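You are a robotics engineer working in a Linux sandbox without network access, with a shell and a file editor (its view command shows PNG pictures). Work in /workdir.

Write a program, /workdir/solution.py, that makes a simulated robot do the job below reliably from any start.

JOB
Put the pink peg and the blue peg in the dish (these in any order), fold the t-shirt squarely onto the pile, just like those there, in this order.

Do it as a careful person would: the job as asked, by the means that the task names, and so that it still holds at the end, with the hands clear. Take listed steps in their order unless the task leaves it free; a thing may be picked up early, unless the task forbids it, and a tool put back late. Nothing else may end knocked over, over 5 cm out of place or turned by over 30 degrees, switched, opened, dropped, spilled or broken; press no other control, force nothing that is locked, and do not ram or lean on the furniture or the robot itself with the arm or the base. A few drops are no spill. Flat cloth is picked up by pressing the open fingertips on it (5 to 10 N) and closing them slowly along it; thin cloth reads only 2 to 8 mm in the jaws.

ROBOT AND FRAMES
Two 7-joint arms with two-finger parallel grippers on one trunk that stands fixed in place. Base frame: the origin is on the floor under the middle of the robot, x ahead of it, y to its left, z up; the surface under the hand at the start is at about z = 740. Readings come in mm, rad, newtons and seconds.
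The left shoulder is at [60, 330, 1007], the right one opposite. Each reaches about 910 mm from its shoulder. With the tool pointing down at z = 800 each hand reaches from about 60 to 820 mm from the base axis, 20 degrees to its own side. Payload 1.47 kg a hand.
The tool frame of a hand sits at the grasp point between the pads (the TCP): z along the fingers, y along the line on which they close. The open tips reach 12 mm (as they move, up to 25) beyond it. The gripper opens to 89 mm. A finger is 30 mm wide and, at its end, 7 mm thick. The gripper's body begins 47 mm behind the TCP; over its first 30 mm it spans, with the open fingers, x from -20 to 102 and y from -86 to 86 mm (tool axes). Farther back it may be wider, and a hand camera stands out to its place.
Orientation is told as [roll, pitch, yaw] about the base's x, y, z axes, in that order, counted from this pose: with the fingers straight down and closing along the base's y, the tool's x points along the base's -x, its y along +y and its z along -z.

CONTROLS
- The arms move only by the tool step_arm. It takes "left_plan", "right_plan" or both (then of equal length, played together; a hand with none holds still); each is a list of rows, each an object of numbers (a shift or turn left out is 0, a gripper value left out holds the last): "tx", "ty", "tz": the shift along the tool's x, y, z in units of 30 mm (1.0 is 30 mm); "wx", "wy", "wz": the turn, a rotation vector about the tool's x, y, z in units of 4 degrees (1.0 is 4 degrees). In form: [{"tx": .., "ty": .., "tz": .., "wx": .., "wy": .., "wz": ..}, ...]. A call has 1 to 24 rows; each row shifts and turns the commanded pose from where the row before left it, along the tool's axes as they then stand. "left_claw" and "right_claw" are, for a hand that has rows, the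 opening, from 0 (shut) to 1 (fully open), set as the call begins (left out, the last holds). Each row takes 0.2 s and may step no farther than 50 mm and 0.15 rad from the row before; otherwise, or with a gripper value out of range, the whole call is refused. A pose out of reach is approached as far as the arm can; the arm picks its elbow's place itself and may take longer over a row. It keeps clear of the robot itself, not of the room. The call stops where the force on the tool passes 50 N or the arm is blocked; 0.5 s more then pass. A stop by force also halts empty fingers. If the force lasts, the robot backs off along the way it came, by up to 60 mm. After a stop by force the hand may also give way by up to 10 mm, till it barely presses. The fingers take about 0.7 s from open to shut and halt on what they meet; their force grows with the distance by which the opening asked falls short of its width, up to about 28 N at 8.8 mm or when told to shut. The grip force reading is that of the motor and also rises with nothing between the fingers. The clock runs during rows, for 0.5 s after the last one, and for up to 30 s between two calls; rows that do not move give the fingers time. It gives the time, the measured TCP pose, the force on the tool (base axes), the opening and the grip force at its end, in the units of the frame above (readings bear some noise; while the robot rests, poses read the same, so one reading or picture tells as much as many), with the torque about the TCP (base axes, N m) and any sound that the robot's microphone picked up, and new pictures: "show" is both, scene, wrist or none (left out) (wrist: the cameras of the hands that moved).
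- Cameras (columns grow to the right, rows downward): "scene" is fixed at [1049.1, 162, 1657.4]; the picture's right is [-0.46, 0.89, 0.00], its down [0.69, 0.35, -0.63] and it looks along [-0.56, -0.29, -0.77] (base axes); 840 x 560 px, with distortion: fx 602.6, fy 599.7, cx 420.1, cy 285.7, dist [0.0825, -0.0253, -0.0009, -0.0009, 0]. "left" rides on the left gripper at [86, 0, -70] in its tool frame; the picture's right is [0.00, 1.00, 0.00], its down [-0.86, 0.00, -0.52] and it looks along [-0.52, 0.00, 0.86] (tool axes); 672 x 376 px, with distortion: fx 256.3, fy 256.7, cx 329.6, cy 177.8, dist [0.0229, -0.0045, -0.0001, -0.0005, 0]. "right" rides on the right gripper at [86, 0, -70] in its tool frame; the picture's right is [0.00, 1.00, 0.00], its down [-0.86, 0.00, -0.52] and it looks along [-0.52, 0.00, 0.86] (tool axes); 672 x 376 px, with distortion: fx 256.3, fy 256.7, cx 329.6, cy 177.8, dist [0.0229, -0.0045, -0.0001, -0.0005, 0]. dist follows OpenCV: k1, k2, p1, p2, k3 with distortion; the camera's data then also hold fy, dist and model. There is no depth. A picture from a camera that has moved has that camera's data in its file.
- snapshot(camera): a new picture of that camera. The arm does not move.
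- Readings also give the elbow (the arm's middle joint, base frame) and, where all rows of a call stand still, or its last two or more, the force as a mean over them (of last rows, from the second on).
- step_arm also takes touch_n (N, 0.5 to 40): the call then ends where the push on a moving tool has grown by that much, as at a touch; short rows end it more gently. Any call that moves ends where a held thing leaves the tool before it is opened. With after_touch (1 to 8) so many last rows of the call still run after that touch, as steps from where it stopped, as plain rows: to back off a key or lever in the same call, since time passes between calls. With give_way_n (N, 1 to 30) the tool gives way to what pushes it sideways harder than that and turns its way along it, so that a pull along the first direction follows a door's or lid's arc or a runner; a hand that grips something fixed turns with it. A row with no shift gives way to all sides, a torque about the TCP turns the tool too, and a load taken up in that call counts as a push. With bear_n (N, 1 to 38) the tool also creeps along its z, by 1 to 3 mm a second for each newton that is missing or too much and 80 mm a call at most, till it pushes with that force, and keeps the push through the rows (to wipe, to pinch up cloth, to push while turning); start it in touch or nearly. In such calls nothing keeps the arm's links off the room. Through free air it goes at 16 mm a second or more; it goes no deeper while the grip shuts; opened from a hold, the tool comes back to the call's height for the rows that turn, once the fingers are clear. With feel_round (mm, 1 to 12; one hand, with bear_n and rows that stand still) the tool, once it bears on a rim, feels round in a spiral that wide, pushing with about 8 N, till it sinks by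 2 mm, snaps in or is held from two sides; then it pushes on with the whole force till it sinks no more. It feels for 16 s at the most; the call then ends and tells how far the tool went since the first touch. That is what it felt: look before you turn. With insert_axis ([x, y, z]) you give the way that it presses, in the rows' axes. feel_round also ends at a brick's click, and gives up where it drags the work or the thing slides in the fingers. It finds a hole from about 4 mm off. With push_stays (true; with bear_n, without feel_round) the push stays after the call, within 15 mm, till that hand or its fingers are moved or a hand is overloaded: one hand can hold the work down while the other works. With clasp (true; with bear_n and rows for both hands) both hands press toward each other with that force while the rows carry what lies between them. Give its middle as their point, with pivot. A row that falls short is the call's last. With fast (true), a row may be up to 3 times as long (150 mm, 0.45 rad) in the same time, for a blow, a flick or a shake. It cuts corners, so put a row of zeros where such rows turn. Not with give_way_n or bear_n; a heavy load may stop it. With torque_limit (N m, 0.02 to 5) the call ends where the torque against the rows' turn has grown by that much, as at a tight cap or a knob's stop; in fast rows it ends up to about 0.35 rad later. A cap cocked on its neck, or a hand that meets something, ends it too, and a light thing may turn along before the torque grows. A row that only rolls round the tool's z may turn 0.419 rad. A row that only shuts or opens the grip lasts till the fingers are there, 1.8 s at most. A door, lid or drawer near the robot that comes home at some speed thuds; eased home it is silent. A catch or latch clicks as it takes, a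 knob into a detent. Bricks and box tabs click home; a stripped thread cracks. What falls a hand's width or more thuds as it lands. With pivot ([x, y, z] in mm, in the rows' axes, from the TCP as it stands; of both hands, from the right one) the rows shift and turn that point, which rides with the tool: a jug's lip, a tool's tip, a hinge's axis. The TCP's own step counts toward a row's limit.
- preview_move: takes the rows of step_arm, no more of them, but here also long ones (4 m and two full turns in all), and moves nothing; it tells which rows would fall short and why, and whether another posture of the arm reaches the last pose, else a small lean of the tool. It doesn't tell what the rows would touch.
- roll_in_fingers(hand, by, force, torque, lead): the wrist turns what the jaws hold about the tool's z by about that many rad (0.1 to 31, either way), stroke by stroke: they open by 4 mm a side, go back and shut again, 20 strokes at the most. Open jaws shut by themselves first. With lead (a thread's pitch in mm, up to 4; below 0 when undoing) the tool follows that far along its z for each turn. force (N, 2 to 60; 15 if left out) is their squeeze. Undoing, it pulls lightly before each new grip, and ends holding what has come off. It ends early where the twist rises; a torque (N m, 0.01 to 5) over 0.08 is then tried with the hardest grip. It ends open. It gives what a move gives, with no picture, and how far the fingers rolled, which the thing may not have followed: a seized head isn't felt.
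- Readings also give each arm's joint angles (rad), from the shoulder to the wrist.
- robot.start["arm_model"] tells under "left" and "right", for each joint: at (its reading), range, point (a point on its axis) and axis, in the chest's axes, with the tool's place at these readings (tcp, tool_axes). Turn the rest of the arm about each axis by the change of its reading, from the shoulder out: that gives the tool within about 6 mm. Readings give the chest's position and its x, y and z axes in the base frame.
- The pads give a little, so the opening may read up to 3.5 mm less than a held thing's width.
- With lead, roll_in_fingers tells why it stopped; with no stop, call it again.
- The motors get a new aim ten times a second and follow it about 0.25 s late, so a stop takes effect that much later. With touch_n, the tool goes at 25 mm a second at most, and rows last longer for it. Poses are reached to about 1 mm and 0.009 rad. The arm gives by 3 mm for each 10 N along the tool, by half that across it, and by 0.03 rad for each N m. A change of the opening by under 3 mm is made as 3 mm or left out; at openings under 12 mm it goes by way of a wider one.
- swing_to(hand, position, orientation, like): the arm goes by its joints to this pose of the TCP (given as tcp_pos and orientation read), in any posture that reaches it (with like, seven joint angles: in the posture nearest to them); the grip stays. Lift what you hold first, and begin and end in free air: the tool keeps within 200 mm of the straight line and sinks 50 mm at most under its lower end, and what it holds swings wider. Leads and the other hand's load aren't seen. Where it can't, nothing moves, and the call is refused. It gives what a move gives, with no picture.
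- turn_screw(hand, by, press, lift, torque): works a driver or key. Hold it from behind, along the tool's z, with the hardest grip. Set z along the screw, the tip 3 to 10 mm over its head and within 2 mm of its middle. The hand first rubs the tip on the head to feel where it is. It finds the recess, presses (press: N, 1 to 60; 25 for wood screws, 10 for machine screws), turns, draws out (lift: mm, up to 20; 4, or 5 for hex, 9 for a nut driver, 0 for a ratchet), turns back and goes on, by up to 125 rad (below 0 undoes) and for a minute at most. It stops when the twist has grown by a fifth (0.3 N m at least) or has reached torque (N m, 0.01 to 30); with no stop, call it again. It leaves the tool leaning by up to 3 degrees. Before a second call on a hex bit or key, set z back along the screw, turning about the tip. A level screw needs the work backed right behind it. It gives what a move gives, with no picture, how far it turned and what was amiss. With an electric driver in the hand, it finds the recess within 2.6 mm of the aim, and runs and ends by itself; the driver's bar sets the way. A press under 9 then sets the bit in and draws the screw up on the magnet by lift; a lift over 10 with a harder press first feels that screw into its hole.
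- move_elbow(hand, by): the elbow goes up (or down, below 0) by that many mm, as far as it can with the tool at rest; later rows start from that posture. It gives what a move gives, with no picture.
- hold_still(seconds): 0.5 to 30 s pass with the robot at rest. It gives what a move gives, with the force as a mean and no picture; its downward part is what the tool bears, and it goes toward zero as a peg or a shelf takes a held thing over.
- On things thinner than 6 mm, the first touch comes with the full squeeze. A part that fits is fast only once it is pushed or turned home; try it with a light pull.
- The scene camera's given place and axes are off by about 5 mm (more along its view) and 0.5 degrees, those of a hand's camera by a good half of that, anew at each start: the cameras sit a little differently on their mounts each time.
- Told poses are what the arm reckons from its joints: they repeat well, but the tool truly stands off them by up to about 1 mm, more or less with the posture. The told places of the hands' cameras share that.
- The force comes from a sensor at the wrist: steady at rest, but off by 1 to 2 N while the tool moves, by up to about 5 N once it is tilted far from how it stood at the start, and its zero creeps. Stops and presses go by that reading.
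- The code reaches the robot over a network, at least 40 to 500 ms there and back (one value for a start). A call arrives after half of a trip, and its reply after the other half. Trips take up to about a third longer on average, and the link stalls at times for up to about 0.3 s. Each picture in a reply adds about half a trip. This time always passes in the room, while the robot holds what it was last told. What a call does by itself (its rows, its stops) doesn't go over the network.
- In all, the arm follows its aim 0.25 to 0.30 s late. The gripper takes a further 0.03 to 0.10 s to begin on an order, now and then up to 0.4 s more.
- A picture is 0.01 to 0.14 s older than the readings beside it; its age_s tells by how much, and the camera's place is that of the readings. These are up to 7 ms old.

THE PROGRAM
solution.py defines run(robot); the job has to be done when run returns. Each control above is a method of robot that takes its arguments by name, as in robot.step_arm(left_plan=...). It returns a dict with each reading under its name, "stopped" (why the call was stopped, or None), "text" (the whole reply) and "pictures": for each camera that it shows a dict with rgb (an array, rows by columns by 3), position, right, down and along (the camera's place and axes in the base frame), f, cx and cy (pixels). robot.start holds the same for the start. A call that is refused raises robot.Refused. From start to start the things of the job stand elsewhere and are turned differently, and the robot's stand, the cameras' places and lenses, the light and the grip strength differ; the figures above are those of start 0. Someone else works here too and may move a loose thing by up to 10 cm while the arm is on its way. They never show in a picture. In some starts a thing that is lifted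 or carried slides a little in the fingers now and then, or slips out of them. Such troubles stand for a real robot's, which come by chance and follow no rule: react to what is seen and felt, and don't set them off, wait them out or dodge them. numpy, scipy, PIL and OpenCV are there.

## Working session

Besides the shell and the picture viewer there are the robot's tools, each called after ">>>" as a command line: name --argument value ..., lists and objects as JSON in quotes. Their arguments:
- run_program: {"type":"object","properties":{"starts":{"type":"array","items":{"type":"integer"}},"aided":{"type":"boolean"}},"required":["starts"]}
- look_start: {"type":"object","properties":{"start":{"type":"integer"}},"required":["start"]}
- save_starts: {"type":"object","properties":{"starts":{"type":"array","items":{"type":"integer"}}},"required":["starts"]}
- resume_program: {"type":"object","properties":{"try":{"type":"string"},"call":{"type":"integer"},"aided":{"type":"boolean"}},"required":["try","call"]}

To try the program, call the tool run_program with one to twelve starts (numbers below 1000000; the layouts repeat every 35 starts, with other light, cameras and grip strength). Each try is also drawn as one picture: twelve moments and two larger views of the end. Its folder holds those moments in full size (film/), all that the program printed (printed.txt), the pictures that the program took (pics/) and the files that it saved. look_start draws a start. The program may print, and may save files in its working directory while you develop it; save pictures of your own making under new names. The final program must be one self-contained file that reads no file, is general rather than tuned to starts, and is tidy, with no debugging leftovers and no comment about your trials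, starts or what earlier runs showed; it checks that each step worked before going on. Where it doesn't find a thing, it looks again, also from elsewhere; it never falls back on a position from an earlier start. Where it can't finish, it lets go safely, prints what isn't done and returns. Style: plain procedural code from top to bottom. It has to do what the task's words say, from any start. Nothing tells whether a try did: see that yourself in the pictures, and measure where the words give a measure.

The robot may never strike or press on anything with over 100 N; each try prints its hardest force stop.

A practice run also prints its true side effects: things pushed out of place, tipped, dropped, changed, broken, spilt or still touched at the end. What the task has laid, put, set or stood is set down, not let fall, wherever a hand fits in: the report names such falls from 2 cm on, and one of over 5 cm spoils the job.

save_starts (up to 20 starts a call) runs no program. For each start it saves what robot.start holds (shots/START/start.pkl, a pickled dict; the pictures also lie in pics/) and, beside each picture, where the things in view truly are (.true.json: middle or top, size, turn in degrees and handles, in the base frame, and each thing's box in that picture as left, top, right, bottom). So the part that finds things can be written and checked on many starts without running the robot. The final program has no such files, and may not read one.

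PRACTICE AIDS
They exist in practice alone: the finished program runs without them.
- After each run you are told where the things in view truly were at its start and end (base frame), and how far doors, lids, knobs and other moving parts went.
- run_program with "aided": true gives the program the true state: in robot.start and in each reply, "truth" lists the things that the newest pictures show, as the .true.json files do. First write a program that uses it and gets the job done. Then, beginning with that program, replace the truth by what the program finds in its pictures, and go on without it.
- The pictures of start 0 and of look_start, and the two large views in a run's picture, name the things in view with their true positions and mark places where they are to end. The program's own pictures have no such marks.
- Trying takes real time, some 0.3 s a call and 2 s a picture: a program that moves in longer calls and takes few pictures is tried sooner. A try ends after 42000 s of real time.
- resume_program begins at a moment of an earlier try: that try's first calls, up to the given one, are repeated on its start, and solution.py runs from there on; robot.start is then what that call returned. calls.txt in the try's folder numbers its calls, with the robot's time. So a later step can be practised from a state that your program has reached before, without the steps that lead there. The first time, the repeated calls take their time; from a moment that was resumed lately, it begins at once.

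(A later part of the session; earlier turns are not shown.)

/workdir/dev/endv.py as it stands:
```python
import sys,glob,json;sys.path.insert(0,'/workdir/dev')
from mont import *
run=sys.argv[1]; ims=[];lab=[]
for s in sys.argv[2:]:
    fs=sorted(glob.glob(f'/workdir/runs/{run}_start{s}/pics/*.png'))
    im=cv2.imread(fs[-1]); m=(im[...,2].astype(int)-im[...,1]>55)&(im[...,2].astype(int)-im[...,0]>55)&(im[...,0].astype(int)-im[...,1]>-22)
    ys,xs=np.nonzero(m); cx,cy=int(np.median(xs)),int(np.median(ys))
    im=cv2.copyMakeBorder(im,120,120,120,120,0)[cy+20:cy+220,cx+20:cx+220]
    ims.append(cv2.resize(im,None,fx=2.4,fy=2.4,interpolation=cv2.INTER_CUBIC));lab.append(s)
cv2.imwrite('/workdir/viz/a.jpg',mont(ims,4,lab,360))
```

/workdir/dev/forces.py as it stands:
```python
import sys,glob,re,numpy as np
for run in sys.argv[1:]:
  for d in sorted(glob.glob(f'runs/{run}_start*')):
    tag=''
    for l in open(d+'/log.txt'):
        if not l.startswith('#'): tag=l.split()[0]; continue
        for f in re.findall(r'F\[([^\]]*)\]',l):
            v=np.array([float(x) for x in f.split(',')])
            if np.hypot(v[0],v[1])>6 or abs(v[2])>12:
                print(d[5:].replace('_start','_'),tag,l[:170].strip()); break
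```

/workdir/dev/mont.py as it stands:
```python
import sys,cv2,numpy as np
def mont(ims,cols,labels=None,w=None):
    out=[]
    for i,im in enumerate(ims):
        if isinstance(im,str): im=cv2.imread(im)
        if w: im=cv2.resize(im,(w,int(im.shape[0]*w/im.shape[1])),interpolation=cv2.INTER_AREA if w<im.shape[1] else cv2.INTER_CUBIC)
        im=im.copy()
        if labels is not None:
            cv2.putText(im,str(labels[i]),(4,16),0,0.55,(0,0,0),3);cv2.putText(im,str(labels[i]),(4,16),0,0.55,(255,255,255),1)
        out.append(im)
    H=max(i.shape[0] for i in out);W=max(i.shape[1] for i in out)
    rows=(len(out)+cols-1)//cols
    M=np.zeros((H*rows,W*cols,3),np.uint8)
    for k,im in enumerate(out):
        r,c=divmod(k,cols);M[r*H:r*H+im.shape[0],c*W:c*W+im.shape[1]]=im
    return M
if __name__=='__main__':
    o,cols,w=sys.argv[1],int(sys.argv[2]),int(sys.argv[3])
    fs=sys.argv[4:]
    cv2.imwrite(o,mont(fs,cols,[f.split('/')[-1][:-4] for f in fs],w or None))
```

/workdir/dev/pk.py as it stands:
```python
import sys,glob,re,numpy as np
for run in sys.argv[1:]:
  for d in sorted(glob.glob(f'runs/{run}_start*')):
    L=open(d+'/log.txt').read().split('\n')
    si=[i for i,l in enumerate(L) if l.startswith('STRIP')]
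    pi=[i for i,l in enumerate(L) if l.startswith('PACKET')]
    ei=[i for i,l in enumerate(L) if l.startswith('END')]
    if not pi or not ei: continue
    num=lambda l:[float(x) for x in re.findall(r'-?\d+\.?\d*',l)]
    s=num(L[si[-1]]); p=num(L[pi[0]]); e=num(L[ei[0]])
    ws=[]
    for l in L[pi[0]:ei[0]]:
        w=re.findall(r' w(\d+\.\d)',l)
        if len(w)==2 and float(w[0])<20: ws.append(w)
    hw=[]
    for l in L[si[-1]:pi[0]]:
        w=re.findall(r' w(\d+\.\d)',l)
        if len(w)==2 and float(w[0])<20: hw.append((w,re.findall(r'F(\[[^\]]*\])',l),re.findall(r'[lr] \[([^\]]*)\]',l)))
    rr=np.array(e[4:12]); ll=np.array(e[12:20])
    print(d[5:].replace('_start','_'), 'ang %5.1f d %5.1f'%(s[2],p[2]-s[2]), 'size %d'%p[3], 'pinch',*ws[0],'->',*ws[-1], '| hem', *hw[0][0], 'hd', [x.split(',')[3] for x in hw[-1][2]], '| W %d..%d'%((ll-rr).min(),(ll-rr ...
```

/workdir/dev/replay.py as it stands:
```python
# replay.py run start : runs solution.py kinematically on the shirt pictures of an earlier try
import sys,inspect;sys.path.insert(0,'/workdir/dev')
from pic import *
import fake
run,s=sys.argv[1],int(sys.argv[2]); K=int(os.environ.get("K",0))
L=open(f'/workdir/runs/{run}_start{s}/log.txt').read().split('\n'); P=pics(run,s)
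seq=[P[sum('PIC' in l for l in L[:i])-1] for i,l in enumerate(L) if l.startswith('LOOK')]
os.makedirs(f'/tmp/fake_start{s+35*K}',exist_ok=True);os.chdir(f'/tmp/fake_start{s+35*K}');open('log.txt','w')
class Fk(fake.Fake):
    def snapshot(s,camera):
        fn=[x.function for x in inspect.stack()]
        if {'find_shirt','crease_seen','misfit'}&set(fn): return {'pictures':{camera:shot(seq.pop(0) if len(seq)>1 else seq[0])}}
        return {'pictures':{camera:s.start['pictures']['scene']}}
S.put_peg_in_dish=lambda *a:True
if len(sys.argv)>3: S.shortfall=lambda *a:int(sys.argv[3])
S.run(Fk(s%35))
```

```bash
cd /workdir; grep -A4 "def approach" /tmp/src_v7/a_motion.py; grep -c REFUSED runs/01[689]_start*/log.txt | grep -v ":0"; sed -i "s/'misfit'/'covers_pile'/" dev/replay.py; for s in 1053 1064 1081; do K=0 python dev/replay.py 019 $s; tail -3 /tmp/fake_start$s/log.txt | cut -c1-150; done; K=1 python dev/replay.py 019 1053; grep -c PACKET /tmp/fake_start1088/log.txt
```

```text
def approach(hand, pose):
    """Brings an empty hand to stand above the pose."""
    return swing(hand, higher(hand, pose, max(0.0, CLEAR - pose[2])))


runs/016_start826/log.txt:1
runs/018_start918/log.txt:3
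runs/018_start939/log.txt:3
LOOK pile 12 [[611, -598, 741], [675, -563, 741], [766, -637, 741], [603, -514, 741]] [769, -553, 745] 0.2 851.0
END [-127.2, -106.3] [104.4, 72.7] [-101, -100, -103, -102, -103, -104, -105, -102] [72, 69, 70, 71, 70, 71, 70, 67] 851.0 [384.0, -492.0, 771.0] -95.
#148 swin t=123.1 real=0  
Not done: the t-shirt is not folded onto the pile; laying it squarely on the pile failed.
LOOK pile 13 [[642, -616, 741], [712, -596, 741], [784, -688, 741], [653, -531, 741]] [806, -607, 745] 0.2 851.0
END [-115.7, 49.0] [124.2, 246.0] [55, 53, 53, 51, 50, 49, 48, 52] [233, 237, 240, 241, 245, 244, 241, 238] 851.0 [352.0, -591.0, 771.0] -103.0
#163 swin t=143.8 real=0  
LOOK pile 12 [[590, 30, 741], [661, 13, 741], [679, -102, 741], [641, 99, 741]] [737, -42, 745] 0.2 851.0
END [-133.6, -91.1] [104.8, 96.6] [-90, -89, -89, -89, -88, -89, -86, -82] [90, 89, 90, 90, 93, 94, 93, 91] 851.0 [378.0, 53.0, 771.0] -114.0
#149 swin t=125.5 real=0  
2
```

```bash
cd /workdir; grep -B4 -A4 REFUSED runs/016_start826/log.txt runs/018_start939/log.txt | cut -c1-260 | sed 's/runs\///'
```

```text
016_start826/log.txt-#181 snap t=305.5 real=10  PIC
016_start826/log.txt-#182 step t=309.2 real=122 l [369, -289, 829, 85, -1, -18] F[0.8, -0.3, 0.6] w5.2 r [361, -375, 828, -94, 1, 18] F[0.9, -0.1, 0.7] w5.2  
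016_start826/log.txt-#183 step t=310.6 real=43 l [369, -290, 828, 85, -1, -18] F[0.6, -0.3, -0.2] w44.4 r [362, -375, 829, -94, 1, 18] F[0.1, 0.1, -0.1] w44.0  
016_start826/log.txt-#184 step t=312.3 real=30 l [343, -287, 948, 86, -1, -18] F[0.7, -0.3, 0.4] w44.4 r [335, -373, 948, -94, 1, 18] F[0.2, -0.1, 0.1] w44.4  
016_start826/log.txt:REFUSED left [400.0, 680.0, 1020.0, 45.0, 0.0, 0.0] it found no way there; nothing moved
016_start826/log.txt-#185 swin t=314.7 real=6  
016_start826/log.txt-#186 step t=315.9 real=3 r [387, -339, 1140, 0, 31, 0] F[0.5, -0.4, -0.3] w88.8  
016_start826/log.txt-#187 snap t=315.9 real=1  PIC
016_start826/log.txt-LOOK pile 12 [[541, -281, 792], [508, -368, 792], [475, -378, 797], [443, -295, 794]] [565, -329, 783] 0.3 826.0
--
018_start939/log.txt-#181 step t=356.1 real=2 l [364, 8, 1141, 0, 31, 0] F[-0.3, 0.0, -0.3] w88.8  
018_start939/log.txt-#182 snap t=356.1 real=1  PIC
018_start939/log.txt-LOOK pile 12 [[465, 114, 783], [509, 7, 791], [510, -41, 800], [430, -19, 800]] [511, 66, 783] 0.3 819.0
018_start939/log.txt-END [-115.1, -102.6] [113.4, 96.7] [-89, -90, -92, -96, -97, -100, -102, -100] [96, 95, 95, 95, 95, 95, 94, 95] 819.0 [431.0, 8.0, 771.0] -60.0
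018_start939/log.txt:REFUSED right [463.6, 28.1, 908.5, 31.0, 0.0, 0.0] it found no way there; nothing moved
018_start939/log.txt-#183 step t=359.2 real=3 r [412, -582, 1016, -45, 0, 0] F[0.2, -0.1, -0.2] w44.0  
018_start939/log.txt:REFUSED right [463.6, 28.1, 908.5, 31.0, 0.0, 0.0] it found no way there; nothing moved
018_start939/log.txt-#184 step t=360.9 real=2 r [423, -482, 1014, -45, 0, 0] F[0.3, -0.3, 0.2] w44.0  
018_start939/log.txt:REFUSED right [463.6, 28.1, 908.5, 31.0, 0.0, 0.0] it found no way there; nothing moved
018_start939/log.txt-#185 step t=362.6 real=2 r [434, -382, 1010, -45, 0, 0] F[0.1, -0.4, -0.1] w44.0  
018_start939/log.txt-#186 step t=367.0 real=6 r [462, 28, 853, 31, 0, 0] F[0.1, -0.6, -0.2] w70.0  
018_start939/log.txt-#187 step t=369.7 real=26 r [464, 28, 810, 31, 0, 0] F[-0.3, -0.6, 3.8] w70.0  
018_start939/log.txt-#188 step t=370.7 real=17 r [463, 27, 853, 31, 0, 0] F[0.1, -0.2, 0.0] w69.6  
```

>>> run_program --starts '[1089,1092,1098,1105,1122,1125,1132,1136,1139,1144,1146,1152]' --aided true

```text
start 1089: the program ran to its end; ended at 387 s after 208 calls; force stops 0; side effects: none; picture: runs/020_start1089/film.png
truly, at the start (base frame, mm): pink peg middle [306.0, 341.0, 754.0], turned -177.0 degrees; line dish top [520.0, 401.0, 744.0], turned -79.0 degrees; blue peg middle [310.0, 271.0, 754.0], turned -177.0 degrees; red t-shirt middle [705.0, -361.0, 772.0], its own corners (two of the hem, then the upper outer ends) [[627.0, -376.0, 741.0], [698.0, -358.0, 741.0], [767.0, -452.0, 741.0], [640.0, -292.0, 741.0]], the middle of its top edge [791.0, -372.0, 745.0], 20% lying open; wooden mat middle [308.0, 306.0, 743.0], turned -177.0 degrees; dish middle [520.0, 401.0, 760.0], turned -79.0 degrees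; folded yellow t-shirt middle [374.0, -331.0, 771.0], turned -112.0 degrees; folded blue t-shirt middle [383.0, -327.0, 750.0], turned -114.0 degrees
truly, at the end (base frame, mm): pink peg middle [507.0, 396.0, 752.0], turned 101.0 degrees; line dish top [521.0, 401.0, 744.0], turned -79.0 degrees; blue peg middle [535.0, 404.0, 752.0], turned 101.0 degrees; red t-shirt middle [352.0, -327.0, 799.0], its own corners (two of the hem, then the upper outer ends) [[437.0, -330.0, 787.0], [384.0, -421.0, 795.0], [342.0, -399.0, 807.0], [360.0, -291.0, 801.0]], the middle of its top edge [464.0, -375.0, 785.0], 28% lying open; dish middle [521.0, 401.0, 760.0], turned -79.0 degrees; folded yellow t-shirt middle [374.0, -331.0, 771.0], turned -112.0 degrees; folded blue t-shirt middle [383.0, -327.0, 750.0], turned -114.0 degrees

start 1092: the program ran to its end; ended at 373 s after 208 calls; force stops 0; side effects: none; picture: runs/020_start1092/film.png
truly, at the start (base frame, mm): pink peg middle [349.0, 325.0, 754.0], turned -32.0 degrees; line dish top [574.0, 369.0, 744.0], turned -87.0 degrees; blue peg middle [386.0, 384.0, 754.0], turned -32.0 degrees; red t-shirt middle [748.0, -443.0, 772.0], its own corners (two of the hem, then the upper outer ends) [[670.0, -431.0, 741.0], [742.0, -438.0, 741.0], [776.0, -550.0, 741.0], [710.0, -357.0, 741.0]], the middle of its top edge [825.0, -483.0, 745.0], 21% lying open; folded yellow t-shirt middle [449.0, -283.0, 771.0], turned -101.0 degrees; folded blue t-shirt middle [458.0, -285.0, 750.0], turned -104.0 degrees; wooden mat middle [367.0, 355.0, 743.0], turned -32.0 degrees; dish middle [574.0, 369.0, 760.0], turned -87.0 degrees
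truly, at the end (base frame, mm): pink peg middle [558.0, 369.0, 752.0], turned 93.0 degrees; line dish top [574.0, 369.0, 744.0], turned -87.0 degrees; blue peg middle [589.0, 371.0, 752.0], turned 93.0 degrees; red t-shirt middle [425.0, -280.0, 798.0], its own corners (two of the hem, then the upper outer ends) [[513.0, -248.0, 786.0], [484.0, -331.0, 789.0], [413.0, -331.0, 799.0], [447.0, -245.0, 795.0]], the middle of its top edge [542.0, -320.0, 783.0], 27% lying open; wooden mat middle [368.0, 355.0, 743.0], turned -32.0 degrees; dish middle [574.0, 369.0, 760.0], turned -87.0 degrees

start 1098: the program ran to its end; ended at 362 s after 208 calls; force stops 0; side effects: none; picture: runs/020_start1098/film.png
truly, at the start (base frame, mm): pink peg middle [338.0, 221.0, 754.0], turned -9.0 degrees; line dish top [540.0, 284.0, 744.0], turned -118.0 degrees; blue peg middle [348.0, 290.0, 754.0], turned -9.0 degrees; red t-shirt middle [748.0, -454.0, 772.0], its own corners (two of the hem, then the upper outer ends) [[671.0, -434.0, 741.0], [743.0, -448.0, 741.0], [765.0, -563.0, 741.0], [719.0, -364.0, 741.0]], the middle of its top edge [821.0, -501.0, 745.0], 20% lying open; folded yellow t-shirt middle [417.0, -333.0, 771.0], turned -112.0 degrees; folded blue t-shirt middle [426.0, -329.0, 750.0], turned -114.0 degrees; wooden mat middle [343.0, 255.0, 743.0], turned -9.0 degrees; dish middle [540.0, 284.0, 760.0], turned -118.0 degrees
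truly, at the end (base frame, mm): pink peg middle [522.0, 297.0, 752.0], turned 62.0 degrees; line dish top [537.0, 285.0, 744.0], turned -118.0 degrees; blue peg middle [548.0, 283.0, 752.0], turned 59.0 degrees; red t-shirt middle [401.0, -327.0, 798.0], its own corners (two of the hem, then the upper outer ends) [[463.0, -336.0, 790.0], [458.0, -392.0, 784.0], [425.0, -395.0, 807.0], [434.0, -306.0, 804.0]], the middle of its top edge [514.0, -362.0, 785.0], 27% lying open; folded yellow t-shirt middle [417.0, -333.0, 771.0], turned -112.0 degrees; folded blue t-shirt middle [426.0, -329.0, 750.0], turned -114.0 degrees

start 1105: the program ran to its end; ended at 349 s after 207 calls; force stops 0; side effects: none; picture: runs/020_start1105/film.png
truly, at the start (base frame, mm): pink peg middle [398.0, 335.0, 754.0], turned 83.0 degrees; line dish top [579.0, 305.0, 744.0], turned -94.0 degrees; blue peg middle [329.0, 344.0, 754.0], turned 83.0 degrees; red t-shirt middle [735.0, -440.0, 772.0], its own corners (two of the hem, then the upper outer ends) [[661.0, -469.0, 741.0], [728.0, -439.0, 741.0], [813.0, -518.0, 741.0], [659.0, -384.0, 741.0]], the middle of its top edge [822.0, -435.0, 745.0], 21% lying open; wooden mat middle [364.0, 340.0, 743.0], turned 83.0 degrees; folded yellow t-shirt middle [430.0, -371.0, 771.0], turned -117.0 degrees; dish middle [579.0, 305.0, 760.0], turned -94.0 degrees; folded blue t-shirt middle [439.0, -368.0, 750.0], turned -120.0 degrees
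truly, at the end (base frame, mm): pink peg middle [564.0, 310.0, 752.0], turned 86.0 degrees; line dish top [579.0, 305.0, 744.0], turned -94.0 degrees; blue peg middle [594.0, 306.0, 752.0], turned 87.0 degrees; red t-shirt middle [412.0, -361.0, 796.0], its own corners (two of the hem, then the upper outer ends) [[475.0, -375.0, 788.0], [427.0, -468.0, 793.0], [397.0, -400.0, 787.0], [457.0, -324.0, 793.0]], the middle of its top edge [525.0, -418.0, 783.0], 29% lying open; folded yellow t-shirt middle [430.0, -371.0, 771.0], turned -117.0 degrees; folded blue t-shirt middle [439.0, -368.0, 750.0], turned -120.0 degrees; wooden mat middle [364.0, 340.0, 743.0], turned 83.0 degrees

start 1122: the program ran to its end; ended at 313 s after 187 calls; force stops 0; side effects: none; picture: runs/020_start1122/film.png
truly, at the start (base frame, mm): pink peg middle [363.0, 238.0, 754.0], turned 170.0 degrees; line dish top [559.0, 244.0, 744.0], turned -65.0 degrees; blue peg middle [350.0, 170.0, 754.0], turned 170.0 degrees; red t-shirt middle [706.0, -469.0, 772.0], its own corners (two of the hem, then the upper outer ends) [[628.0, -483.0, 741.0], [699.0, -466.0, 741.0], [767.0, -561.0, 741.0], [643.0, -399.0, 741.0]], the middle of its top edge [792.0, -482.0, 745.0], 21% lying open; folded yellow t-shirt middle [340.0, -440.0, 771.0], turned -93.0 degrees; wooden mat middle [357.0, 204.0, 743.0], turned 170.0 degrees; folded blue t-shirt middle [350.0, -441.0, 750.0], turned -96.0 degrees; dish middle [559.0, 244.0, 760.0], turned -65.0 degrees
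truly, at the end (base frame, mm): pink peg middle [544.0, 235.0, 752.0], turned 115.0 degrees; line dish top [558.0, 244.0, 744.0], turned -65.0 degrees; blue peg middle [570.0, 250.0, 752.0], turned 115.0 degrees; red t-shirt middle [326.0, -437.0, 798.0], its own corners (two of the hem, then the upper outer ends) [[417.0, -404.0, 791.0], [390.0, -475.0, 801.0], [346.0, -487.0, 796.0], [327.0, -408.0, 798.0]], the middle of its top edge [438.0, -444.0, 783.0], 27% lying open; folded yellow t-shirt middle [340.0, -440.0, 771.0], turned -93.0 degrees; folded blue t-shirt middle [350.0, -441.0, 750.0], turned -96.0 degrees

start 1125: the program ran to its end; ended at 337 s after 176 calls; force stops 0; side effects: none; picture: runs/020_start1125/film.png
truly, at the start (base frame, mm): pink peg middle [375.0, 213.0, 754.0], turned 64.0 degrees; line dish top [553.0, 301.0, 744.0], turned -69.0 degrees; blue peg middle [312.0, 243.0, 754.0], turned 64.0 degrees; red t-shirt middle [731.0, -472.0, 772.0], its own corners (two of the hem, then the upper outer ends) [[652.0, -478.0, 741.0], [724.0, -469.0, 741.0], [781.0, -571.0, 741.0], [676.0, -396.0, 741.0]], the middle of its top edge [815.0, -494.0, 745.0], 20% lying open; folded yellow t-shirt middle [403.0, -331.0, 771.0], turned -87.0 degrees; folded blue t-shirt middle [415.0, -325.0, 750.0], turned -89.0 degrees; wooden mat middle [344.0, 228.0, 743.0], turned 64.0 degrees; dish middle [553.0, 301.0, 760.0], turned -69.0 degrees
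truly, at the end (base frame, mm): pink peg middle [538.0, 295.0, 752.0], turned -69.0 degrees; line dish top [553.0, 301.0, 744.0], turned -69.0 degrees; blue peg middle [565.0, 305.0, 752.0], turned -69.0 degrees; red t-shirt middle [396.0, -323.0, 799.0], its own corners (two of the hem, then the upper outer ends) [[465.0, -267.0, 790.0], [466.0, -356.0, 796.0], [423.0, -372.0, 797.0], [402.0, -311.0, 800.0]], the middle of its top edge [511.0, -318.0, 783.0], 27% lying open; folded yellow t-shirt middle [403.0, -331.0, 771.0], turned -87.0 degrees; folded blue t-shirt middle [415.0, -325.0, 750.0], turned -89.0 degrees

start 1132: the program ran to its end; ended at 318 s after 189 calls; force stops 0; side effects: none; picture: runs/020_start1132/film.png
truly, at the start (base frame, mm): pink peg middle [416.0, 350.0, 754.0], turned 31.0 degrees; line dish top [609.0, 297.0, 744.0], turned -103.0 degrees; blue peg middle [380.0, 410.0, 754.0], turned 31.0 degrees; red t-shirt middle [761.0, -373.0, 772.0], its own corners (two of the hem, then the upper outer ends) [[682.0, -371.0, 741.0], [754.0, -368.0, 741.0], [802.0, -475.0, 741.0], [712.0, -292.0, 741.0]], the middle of its top edge [843.0, -402.0, 745.0], 20% lying open; wooden mat middle [398.0, 380.0, 743.0], turned 31.0 degrees; dish middle [609.0, 297.0, 760.0], turned -103.0 degrees; folded yellow t-shirt middle [431.0, -332.0, 771.0], turned -98.0 degrees; folded blue t-shirt middle [441.0, -336.0, 750.0], turned -101.0 degrees
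truly, at the end (base frame, mm): pink peg middle [596.0, 302.0, 752.0], turned 78.0 degrees; line dish top [611.0, 297.0, 744.0], turned -103.0 degrees; blue peg middle [627.0, 295.0, 752.0], turned 75.0 degrees; red t-shirt middle [426.0, -320.0, 797.0], its own corners (two of the hem, then the upper outer ends) [[480.0, -303.0, 787.0], [478.0, -356.0, 788.0], [467.0, -393.0, 800.0], [451.0, -283.0, 803.0]], the middle of its top edge [552.0, -332.0, 773.0], 30% lying open; wooden mat middle [398.0, 380.0, 743.0], turned 31.0 degrees; folded yellow t-shirt middle [431.0, -332.0, 771.0], turned -98.0 degrees; folded blue t-shirt middle [441.0, -336.0, 750.0], turned -101.0 degrees

start 1136: the program ran to its end; ended at 380 s after 186 calls; force stops 0; side effects: none; picture: runs/020_start1136/film.png
truly, at the start (base frame, mm): pink peg middle [335.0, 284.0, 754.0], turned 29.0 degrees; line dish top [489.0, 312.0, 744.0], turned -82.0 degrees; blue peg middle [301.0, 345.0, 754.0], turned 29.0 degrees; red t-shirt middle [682.0, -352.0, 772.0], its own corners (two of the hem, then the upper outer ends) [[605.0, -332.0, 741.0], [677.0, -346.0, 741.0], [699.0, -461.0, 741.0], [653.0, -262.0, 741.0]], the middle of its top edge [755.0, -399.0, 745.0], 21% lying open; folded yellow t-shirt middle [361.0, -293.0, 771.0], turned -85.0 degrees; folded blue t-shirt middle [373.0, -286.0, 750.0], turned -87.0 degrees; wooden mat middle [318.0, 315.0, 743.0], turned 29.0 degrees; dish middle [489.0, 312.0, 760.0], turned -82.0 degrees
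truly, at the end (base frame, mm): pink peg middle [471.0, 309.0, 752.0], turned -83.0 degrees; line dish top [488.0, 312.0, 744.0], turned -82.0 degrees; blue peg middle [501.0, 313.0, 752.0], turned -82.0 degrees; red t-shirt middle [347.0, -295.0, 795.0], its own corners (two of the hem, then the upper outer ends) [[433.0, -228.0, 790.0], [458.0, -350.0, 786.0], [372.0, -330.0, 787.0], [340.0, -291.0, 788.0]], the middle of its top edge [463.0, -289.0, 783.0], 28% lying open

start 1139: the program ran to its end; ended at 407 s after 195 calls; force stops 0; side effects: none; picture: runs/020_start1139/film.png
truly, at the start (base frame, mm): pink peg middle [332.0, 116.0, 754.0], turned -17.0 degrees; line dish top [557.0, 101.0, 744.0], turned -79.0 degrees; blue peg middle [353.0, 183.0, 754.0], turned -17.0 degrees; red t-shirt middle [711.0, -599.0, 772.0], its own corners (two of the hem, then the upper outer ends) [[634.0, -584.0, 741.0], [706.0, -594.0, 741.0], [735.0, -707.0, 741.0], [677.0, -511.0, 741.0]], the middle of its top edge [787.0, -642.0, 745.0], 21% lying open; wooden mat middle [343.0, 149.0, 743.0], turned -17.0 degrees; dish middle [557.0, 101.0, 760.0], turned -79.0 degrees; folded yellow t-shirt middle [411.0, -578.0, 771.0], turned -71.0 degrees; folded blue t-shirt middle [420.0, -568.0, 750.0], turned -74.0 degrees
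truly, at the end (base frame, mm): pink peg middle [538.0, 97.0, 752.0], turned -80.0 degrees; line dish top [555.0, 101.0, 744.0], turned -79.0 degrees; blue peg middle [567.0, 101.0, 752.0], turned -78.0 degrees; red t-shirt middle [384.0, -565.0, 799.0], its own corners (two of the hem, then the upper outer ends) [[436.0, -506.0, 788.0], [468.0, -574.0, 787.0], [426.0, -612.0, 792.0], [367.0, -545.0, 801.0]], the middle of its top edge [496.0, -519.0, 783.0], 27% lying open; folded yellow t-shirt middle [401.0, -555.0, 771.0], turned -69.0 degrees; folded blue t-shirt middle [410.0, -550.0, 750.0], turned -70.0 degrees
Not done: the t-shirt is not folded onto the pile; laying it squarely on the pile failed.

start 1144: the program ran to its end; ended at 371 s after 184 calls; force stops 0; side effects: none; picture: runs/020_start1144/film.png
truly, at the start (base frame, mm): pink peg middle [267.0, 218.0, 754.0], turned -89.0 degrees; line dish top [457.0, 294.0, 744.0], turned 96.0 degrees; blue peg middle [337.0, 219.0, 754.0], turned -89.0 degrees; red t-shirt middle [687.0, -444.0, 772.0], its own corners (two of the hem, then the upper outer ends) [[608.0, -452.0, 741.0], [680.0, -441.0, 741.0], [740.0, -541.0, 741.0], [629.0, -369.0, 741.0]], the middle of its top edge [771.0, -464.0, 745.0], 21% lying open; folded yellow t-shirt middle [364.0, -353.0, 771.0], turned -80.0 degrees; wooden mat middle [302.0, 219.0, 743.0], turned -89.0 degrees; folded blue t-shirt middle [375.0, -341.0, 750.0], turned -83.0 degrees; dish middle [457.0, 294.0, 760.0], turned 96.0 degrees
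truly, at the end (base frame, mm): pink peg middle [442.0, 291.0, 752.0], turned -85.0 degrees; line dish top [457.0, 294.0, 744.0], turned 96.0 degrees; blue peg middle [473.0, 294.0, 752.0], turned -83.0 degrees; red t-shirt middle [363.0, -351.0, 795.0], its own corners (two of the hem, then the upper outer ends) [[436.0, -284.0, 792.0], [448.0, -419.0, 788.0], [431.0, -366.0, 788.0], [372.0, -308.0, 791.0]], the middle of its top edge [475.0, -322.0, 780.0], 29% lying open; folded yellow t-shirt middle [364.0, -353.0, 771.0], turned -80.0 degrees; folded blue t-shirt middle [375.0, -341.0, 750.0], turned -83.0 degrees

start 1146: the program ran to its end; ended at 374 s after 194 calls; force stops 0; side effects: none; picture: runs/020_start1146/film.png
truly, at the start (base frame, mm): pink peg middle [376.0, 519.0, 754.0], turned 36.0 degrees; line dish top [547.0, 572.0, 744.0], turned -76.0 degrees; blue peg middle [335.0, 576.0, 754.0], turned 36.0 degrees; red t-shirt middle [640.0, -160.0, 772.0], its own corners (two of the hem, then the upper outer ends) [[564.0, -182.0, 741.0], [633.0, -158.0, 741.0], [710.0, -245.0, 741.0], [570.0, -97.0, 741.0]], the middle of its top edge [727.0, -164.0, 745.0], 21% lying open; folded yellow t-shirt middle [331.0, -109.0, 771.0], turned -82.0 degrees; folded blue t-shirt middle [342.0, -99.0, 750.0], turned -85.0 degrees; wooden mat middle [355.0, 547.0, 743.0], turned 36.0 degrees; dish middle [547.0, 572.0, 760.0], turned -76.0 degrees
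truly, at the end (base frame, mm): pink peg middle [522.0, 570.0, 752.0], turned 106.0 degrees; line dish top [543.0, 571.0, 744.0], turned -75.0 degrees; blue peg middle [551.0, 576.0, 752.0], turned 106.0 degrees; red t-shirt middle [321.0, -110.0, 797.0], its own corners (two of the hem, then the upper outer ends) [[387.0, -66.0, 792.0], [401.0, -130.0, 787.0], [368.0, -162.0, 801.0], [333.0, -77.0, 803.0]], the middle of its top edge [439.0, -93.0, 783.0], 27% lying open; wooden mat middle [356.0, 548.0, 743.0], turned 36.0 degrees; dish middle [543.0, 571.0, 760.0], turned -75.0 degrees

start 1152: the program ran to its end; ended at 327 s after 187 calls; force stops 0; side effects: none; picture: runs/020_start1152/film.png
truly, at the start (base frame, mm): pink peg middle [347.0, 149.0, 754.0], turned -83.0 degrees; line dish top [561.0, 186.0, 744.0], turned -79.0 degrees; blue peg middle [416.0, 158.0, 754.0], turned -83.0 degrees; red t-shirt middle [755.0, -572.0, 772.0], its own corners (two of the hem, then the upper outer ends) [[676.0, -569.0, 741.0], [749.0, -567.0, 741.0], [795.0, -675.0, 741.0], [708.0, -490.0, 741.0]], the middle of its top edge [836.0, -602.0, 745.0], 21% lying open; folded yellow t-shirt middle [435.0, -405.0, 771.0], turned -92.0 degrees; folded blue t-shirt middle [445.0, -404.0, 750.0], turned -95.0 degrees; wooden mat middle [381.0, 154.0, 743.0], turned -83.0 degrees; dish middle [561.0, 186.0, 760.0], turned -79.0 degrees
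truly, at the end (base frame, mm): pink peg middle [545.0, 181.0, 752.0], turned -78.0 degrees; line dish top [561.0, 186.0, 744.0], turned -79.0 degrees; blue peg middle [571.0, 185.0, 752.0], turned -80.0 degrees; red t-shirt middle [424.0, -404.0, 797.0], its own corners (two of the hem, then the upper outer ends) [[523.0, -353.0, 787.0], [491.0, -473.0, 795.0], [438.0, -457.0, 790.0], [429.0, -373.0, 791.0]], the middle of its top edge [541.0, -405.0, 783.0], 28% lying open; folded yellow t-shirt middle [435.0, -405.0, 771.0], turned -92.0 degrees; folded blue t-shirt middle [445.0, -404.0, 750.0], turned -95.0 degrees
```

```bash
cd /workdir; python dev/pk.py 020; python dev/forces.py 020; grep -h REFUSED runs/020_start*/log.txt; rm -f viz/a.jpg; python dev/endv.py 020 1089 1092 1098 1105 1122 1125 1132 1136 1139 1144 1146 1152
```

```text
020_1089 ang  -0.4 d  -4.0 size 213 pinch 6.7 7.2 -> 8.4 6.7 | hem 4.1 2.9 hd [' 90', ' -90'] | W 166..184 ext -96 94 L -123 114
020_1092 ang  -7.1 d   1.4 size 213 pinch 5.6 6.8 -> 7.6 7.6 | hem 3.6 3.2 hd [' 83', ' -97'] | W 165..186 ext -92 94 L -122 114
020_1098 ang  13.9 d  -2.2 size 212 pinch 7.6 5.6 -> 6.7 5.9 | hem 3.6 3.9 hd [' 104', ' -116'] | W 175..185 ext -92 95 L -115 116
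020_1105 ang   0.4 d  -4.5 size 214 pinch 7.5 6.9 -> 7.2 7.2 | hem 3.6 3.6 hd [' 90', ' -89'] | W 173..198 ext -106 94 L -123 118
020_1122 ang  -5.1 d  -0.8 size 219 pinch 7.2 8.4 -> 6.8 8.0 | hem 3.2 3.6 hd [' 95', ' -95'] | W 177..186 ext -93 94 L -116 113
020_1125 ang  -4.8 d  -5.0 size 217 pinch 5.5 7.5 -> 5.2 7.5 | hem 4.0 4.5 hd [' 85', ' -95'] | W 171..181 ext -83 102 L -106 121
020_1132 ang  -9.3 d  -0.3 size 220 pinch 5.5 5.1 -> 4.8 4.8 | hem 3.2 3.2 hd [' 81', ' -99'] | W 175..193 ext -84 110 L -111 126
020_1136 ang  22.3 d  -4.8 size 215 pinch 6.3 6.7 -> 5.9 6.3 | hem 3.3 4.1 hd [' 112', ' -108'] | W 172..196 ext -97 100 L -113 115
020_1139 ang   5.4 d   0.7 size 208 pinch 6.7 7.0 -> 6.3 7.0 | hem 4.4 3.7 hd [' 105', ' -85'] | W 164..179 ext -68 114 L -115 117
020_1144 ang  24.6 d  -5.8 size 220 pinch 5.6 6.0 -> 5.2 5.2 | hem 6.0 2.4 hd [' 115', ' -106'] | W 168..197 ext -96 103 L -106 120
020_1146 ang -19.3 d  -2.5 size 216 pinch 5.9 7.6 -> 5.7 6.8 | hem 4.1 3.2 hd [' 71', ' -104'] | W 172..184 ext -89 96 L -113 120
020_1152 ang -17.1 d   2.1 size 218 pinch 6.0 6.3 -> 5.7 6.3 | hem 3.6 3.6 hd [' 103', ' -107'] | W 169..183 ext -91 93 L -114 118
```

View /workdir/viz/a.jpg

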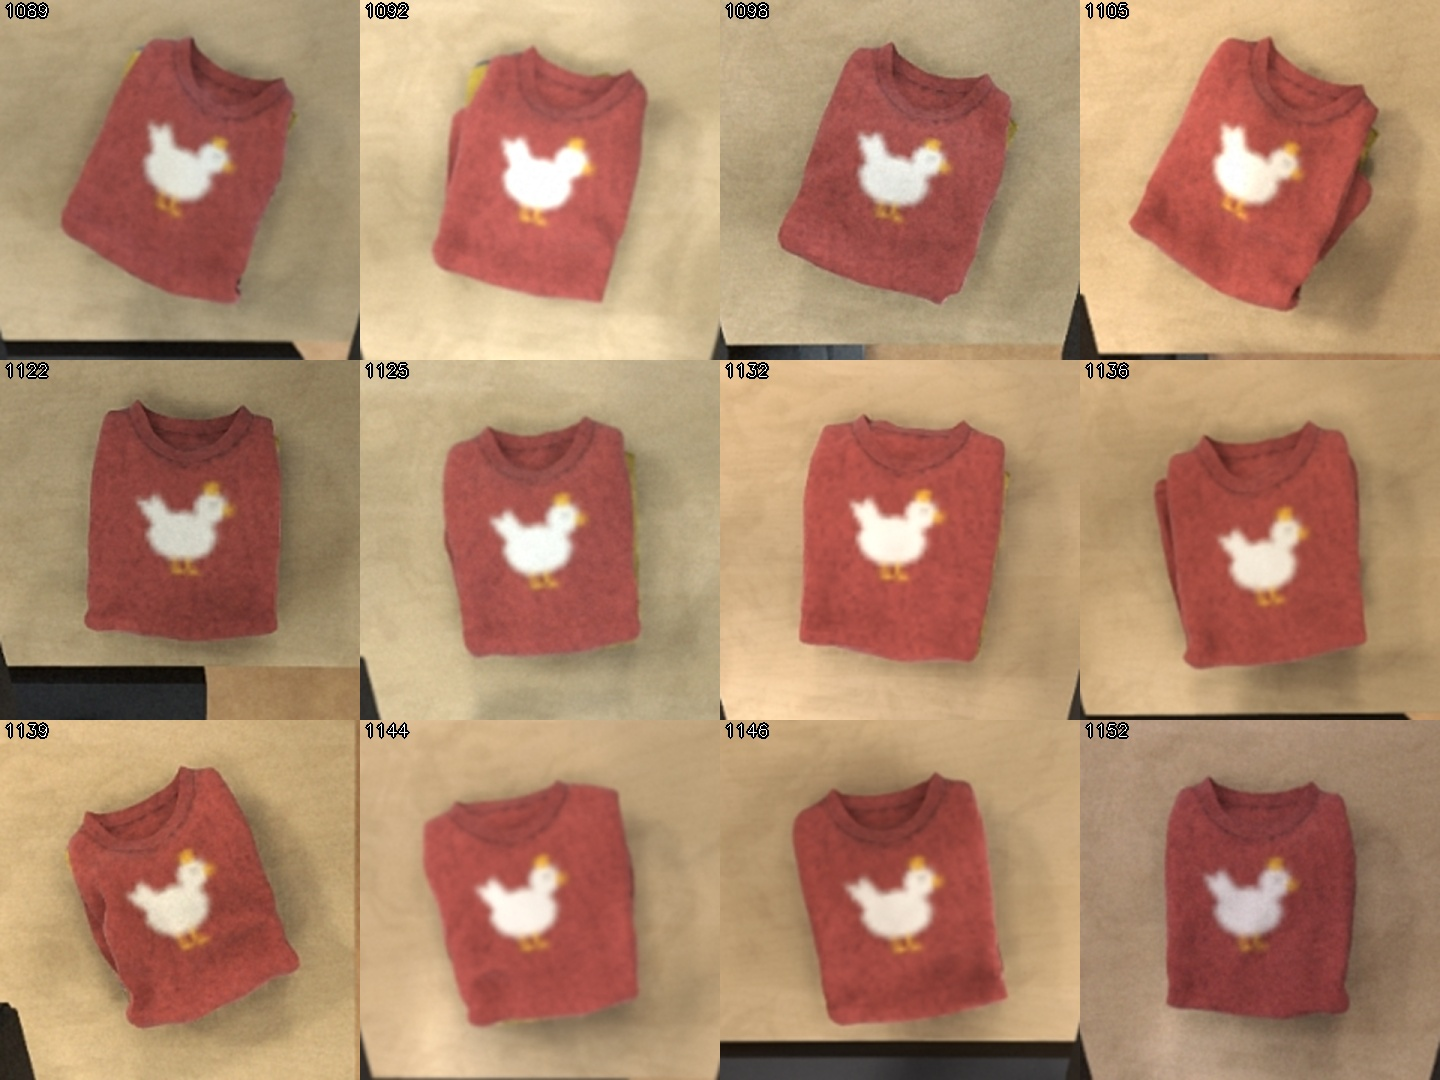

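```bash
cd /workdir; awk '/STRIP/{f=1} f' runs/020_start1139/log.txt | grep -v -E "^#[0-9]+ (snap|swin)" | cut -c1-250 | tail -42;  rm -f viz/a.jpg; python dev/flapv.py 020_1105 020_1139 020_1136 020_1092 020_1089 020_1132 020_1144
```

```text
STRIP [499.9, -174.4] 5.4 -213.9 222.6 87.3 -82.8 [213.5, 211.5]
#152 step t=301.0 real=4 l [704, -81, 791, 105, 6, -22] F[-0.1, 0.6, 0.4] w43.7 r [716, -215, 788, -85, 0, 0] F[0.4, 0.1, -0.3] w43.7  
#153 step t=303.3 real=25 l [704, -80, 771, 106, 6, -22] F[0.3, 0.3, 2.1] w43.7 stopped in row 7 (left hand): the force on the tool changed by as much as was asked; the commanded p 
#154 step t=305.5 real=46 r [717, -215, 769, -85, 0, 0] F[0.4, -0.1, 1.3] w44.0 stopped in row 7 (right hand): the force on the tool changed by as much as was asked; the commanded  
#155 step t=306.7 real=28 l [704, -80, 771, 106, 6, -22] F[0.1, 0.6, 2.9] w43.7 r [717, -215, 768, -85, 0, 0] F[0.4, -0.1, 2.5] w44.0  
#156 step t=308.2 real=41 l [704, -81, 772, 105, 6, -22] F[-0.8, 0.3, 4.2] w4.4 r [717, -214, 769, -85, 0, 0] F[-0.1, -0.1, 3.9] w3.7  
#157 step t=312.8 real=139 l [328, -127, 780, 105, 0, 0] F[0.4, 0.1, 2.5] w4.4 r [341, -254, 778, -85, 0, 0] F[1.5, 0.6, 2.4] w3.7  
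#158 step t=314.4 real=53 l [327, -127, 778, 105, 0, 0] F[-0.4, -0.1, 0.6] w34.0 r [340, -254, 777, -85, 0, 0] F[0.1, 0.5, 0.5] w33.7  
#159 step t=317.1 real=40 l [302, -129, 896, 105, 0, 0] F[-0.3, 0.6, 0.2] w34.0 r [315, -257, 896, -85, 0, 0] F[0.6, 0.1, -0.3] w33.7  
#162 step t=326.8 real=3 r [355, -182, 1220, 0, 31, 0] F[0.4, 0.0, -0.5] w88.8  
LOOK fold 11 [[310, -163, 744], [323, -213, 744], [406, -245, 757], [437, -149, 752]] [321, -192, 742] 0.2 785.0
#165 step t=332.0 real=4 r [455, -715, 796, -70, -7, 19] F[0.6, 0.3, -0.7] w88.8  
#166 step t=338.2 real=18 r [424, -628, 762, -70, -7, 19] F[0.7, -1.5, 0.9] w88.8  
#167 step t=340.4 real=4 r [438, -668, 891, -70, -7, 19] F[0.4, 0.1, -0.6] w88.8  
PACKET [498.7, -161.7] 6.1 208.2 [179.3, 183.3, 181.5, 183.3, 181.1] PILE [383.5, -525.5] 22.6 [388.0, -527.0, 771.0] -69.0 slant 57.5
#174 step t=355.6 real=10 l [492, -103, 811, 96, 2, -20] F[0.1, 1.2, 0.0] w44.4 r [510, -216, 810, -84, -1, 11] F[0.8, -0.2, -0.3] w44.4  
#175 step t=358.4 real=69 l [492, -104, 776, 96, 2, -20] F[0.3, 0.5, 2.0] w44.4 stopped in row 10 (left hand): the force on the tool changed by as much as was asked; the commanded  
#176 step t=361.3 real=115 r [511, -216, 774, -84, -1, 11] F[0.6, 0.1, 1.7] w44.4 stopped in row 10 (right hand): the force on the tool changed by as much as was asked; the commanded 
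#177 step t=362.4 real=30 l [492, -104, 775, 96, 2, -20] F[0.0, 0.4, 3.1] w44.4 r [511, -216, 774, -84, -1, 11] F[0.3, -0.1, 3.8] w44.8  
#178 step t=364.0 real=48 l [493, -104, 777, 96, 2, -20] F[0.4, 0.2, 4.3] w6.7 r [512, -216, 776, -84, -1, 11] F[0.2, 0.6, 7.2] w7.0  
#179 step t=365.5 real=49 l [475, -102, 834, 96, 3, -25] F[0.3, -0.1, -0.2] w6.7 r [489, -221, 834, -84, -2, 17] F[0.7, 0.6, -0.5] w7.0  
#180 step t=368.1 real=74 l [407, -110, 1069, 96, 3, -26] F[0.2, 0.1, -0.4] w6.7 r [419, -228, 1069, -84, -2, 17] F[0.5, 0.7, -0.7] w7.0  
#181 step t=371.2 real=84 l [474, -412, 1049, 109, 23, -48] F[0.9, -0.7, 0.0] w6.3 r [526, -529, 1054, -67, -6, 16] F[-0.4, 1.8, -0.1] w6.7  
#183 step t=375.5 real=89 l [286, -492, 826, 95, 16, -46] F[1.1, 0.6, 1.2] w6.3 r [331, -608, 828, -67, -6, 16] F[1.3, 1.0, 1.4] w7.0  
#184 step t=377.0 real=26 l [285, -492, 825, 95, 16, -46] F[0.0, 1.2, 0.3] w43.7 r [332, -608, 827, -67, -6, 16] F[0.5, -0.1, -0.2] w44.0  
#185 step t=380.1 real=35 l [264, -501, 850, 95, 16, -46] F[-0.2, 1.2, 0.2] w43.7 r [309, -618, 871, -67, -6, 16] F[0.5, -0.1, -0.4] w44.0  
   SHORT left [261.0, -501.8, 944.1, 95.3, 16.1, -45.7] [263.9, -501.0, 849.9, 95.3, 16.1, -45.7] [1.45, 1.176, -0.206, 0.965, 0.136, 0.175, 2.995]
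   SHORT right [307.7, -617.8, 946.1, -67.2, -6.3, 15.7] [308.6, -617.7, 871.1, -67.2, -6.3, 15.7] [-0.312, 0.063, -0.599, 2.239, 0.126, 1.138, 0.19]
#186 step t=381.5 real=2 l [264, -501, 906, 95, 16, -46] F[-0.4, 1.0, 0.5] w43.7  
#188 step t=388.4 real=1 r [309, -618, 905, -67, -6, 16] F[0.6, 0.1, -0.2] w44.0  
#190 step t=393.5 real=3 r [330, -397, 796, 112, 8, -18] F[0.6, 0.1, -0.6] w88.4  
#191 step t=398.6 real=28 r [353, -452, 762, 113, 8, -19] F[0.7, 0.2, -0.5] w88.4 stopped in row 14 (right hand): the force on the tool changed by as much as was asked; the commanded 
#192 step t=400.8 real=3 r [346, -440, 890, 112, 7, -18] F[0.3, 0.3, -0.3] w88.4  
LOOK pile 12 [[436, -506, 788], [468, -574, 787], [426, -612, 792], [367, -545, 801]] [496, -519, 783] 0.3 825.0
END [-115.0, -68.6] [117.5, 114.0] [-60, -61, -63, -64, -65, -66, -68, -66] [111, 103, 107, 112, 114, 111, 109, 109] 825.0 [401.0, -555.0, 771.0] -69.0
```

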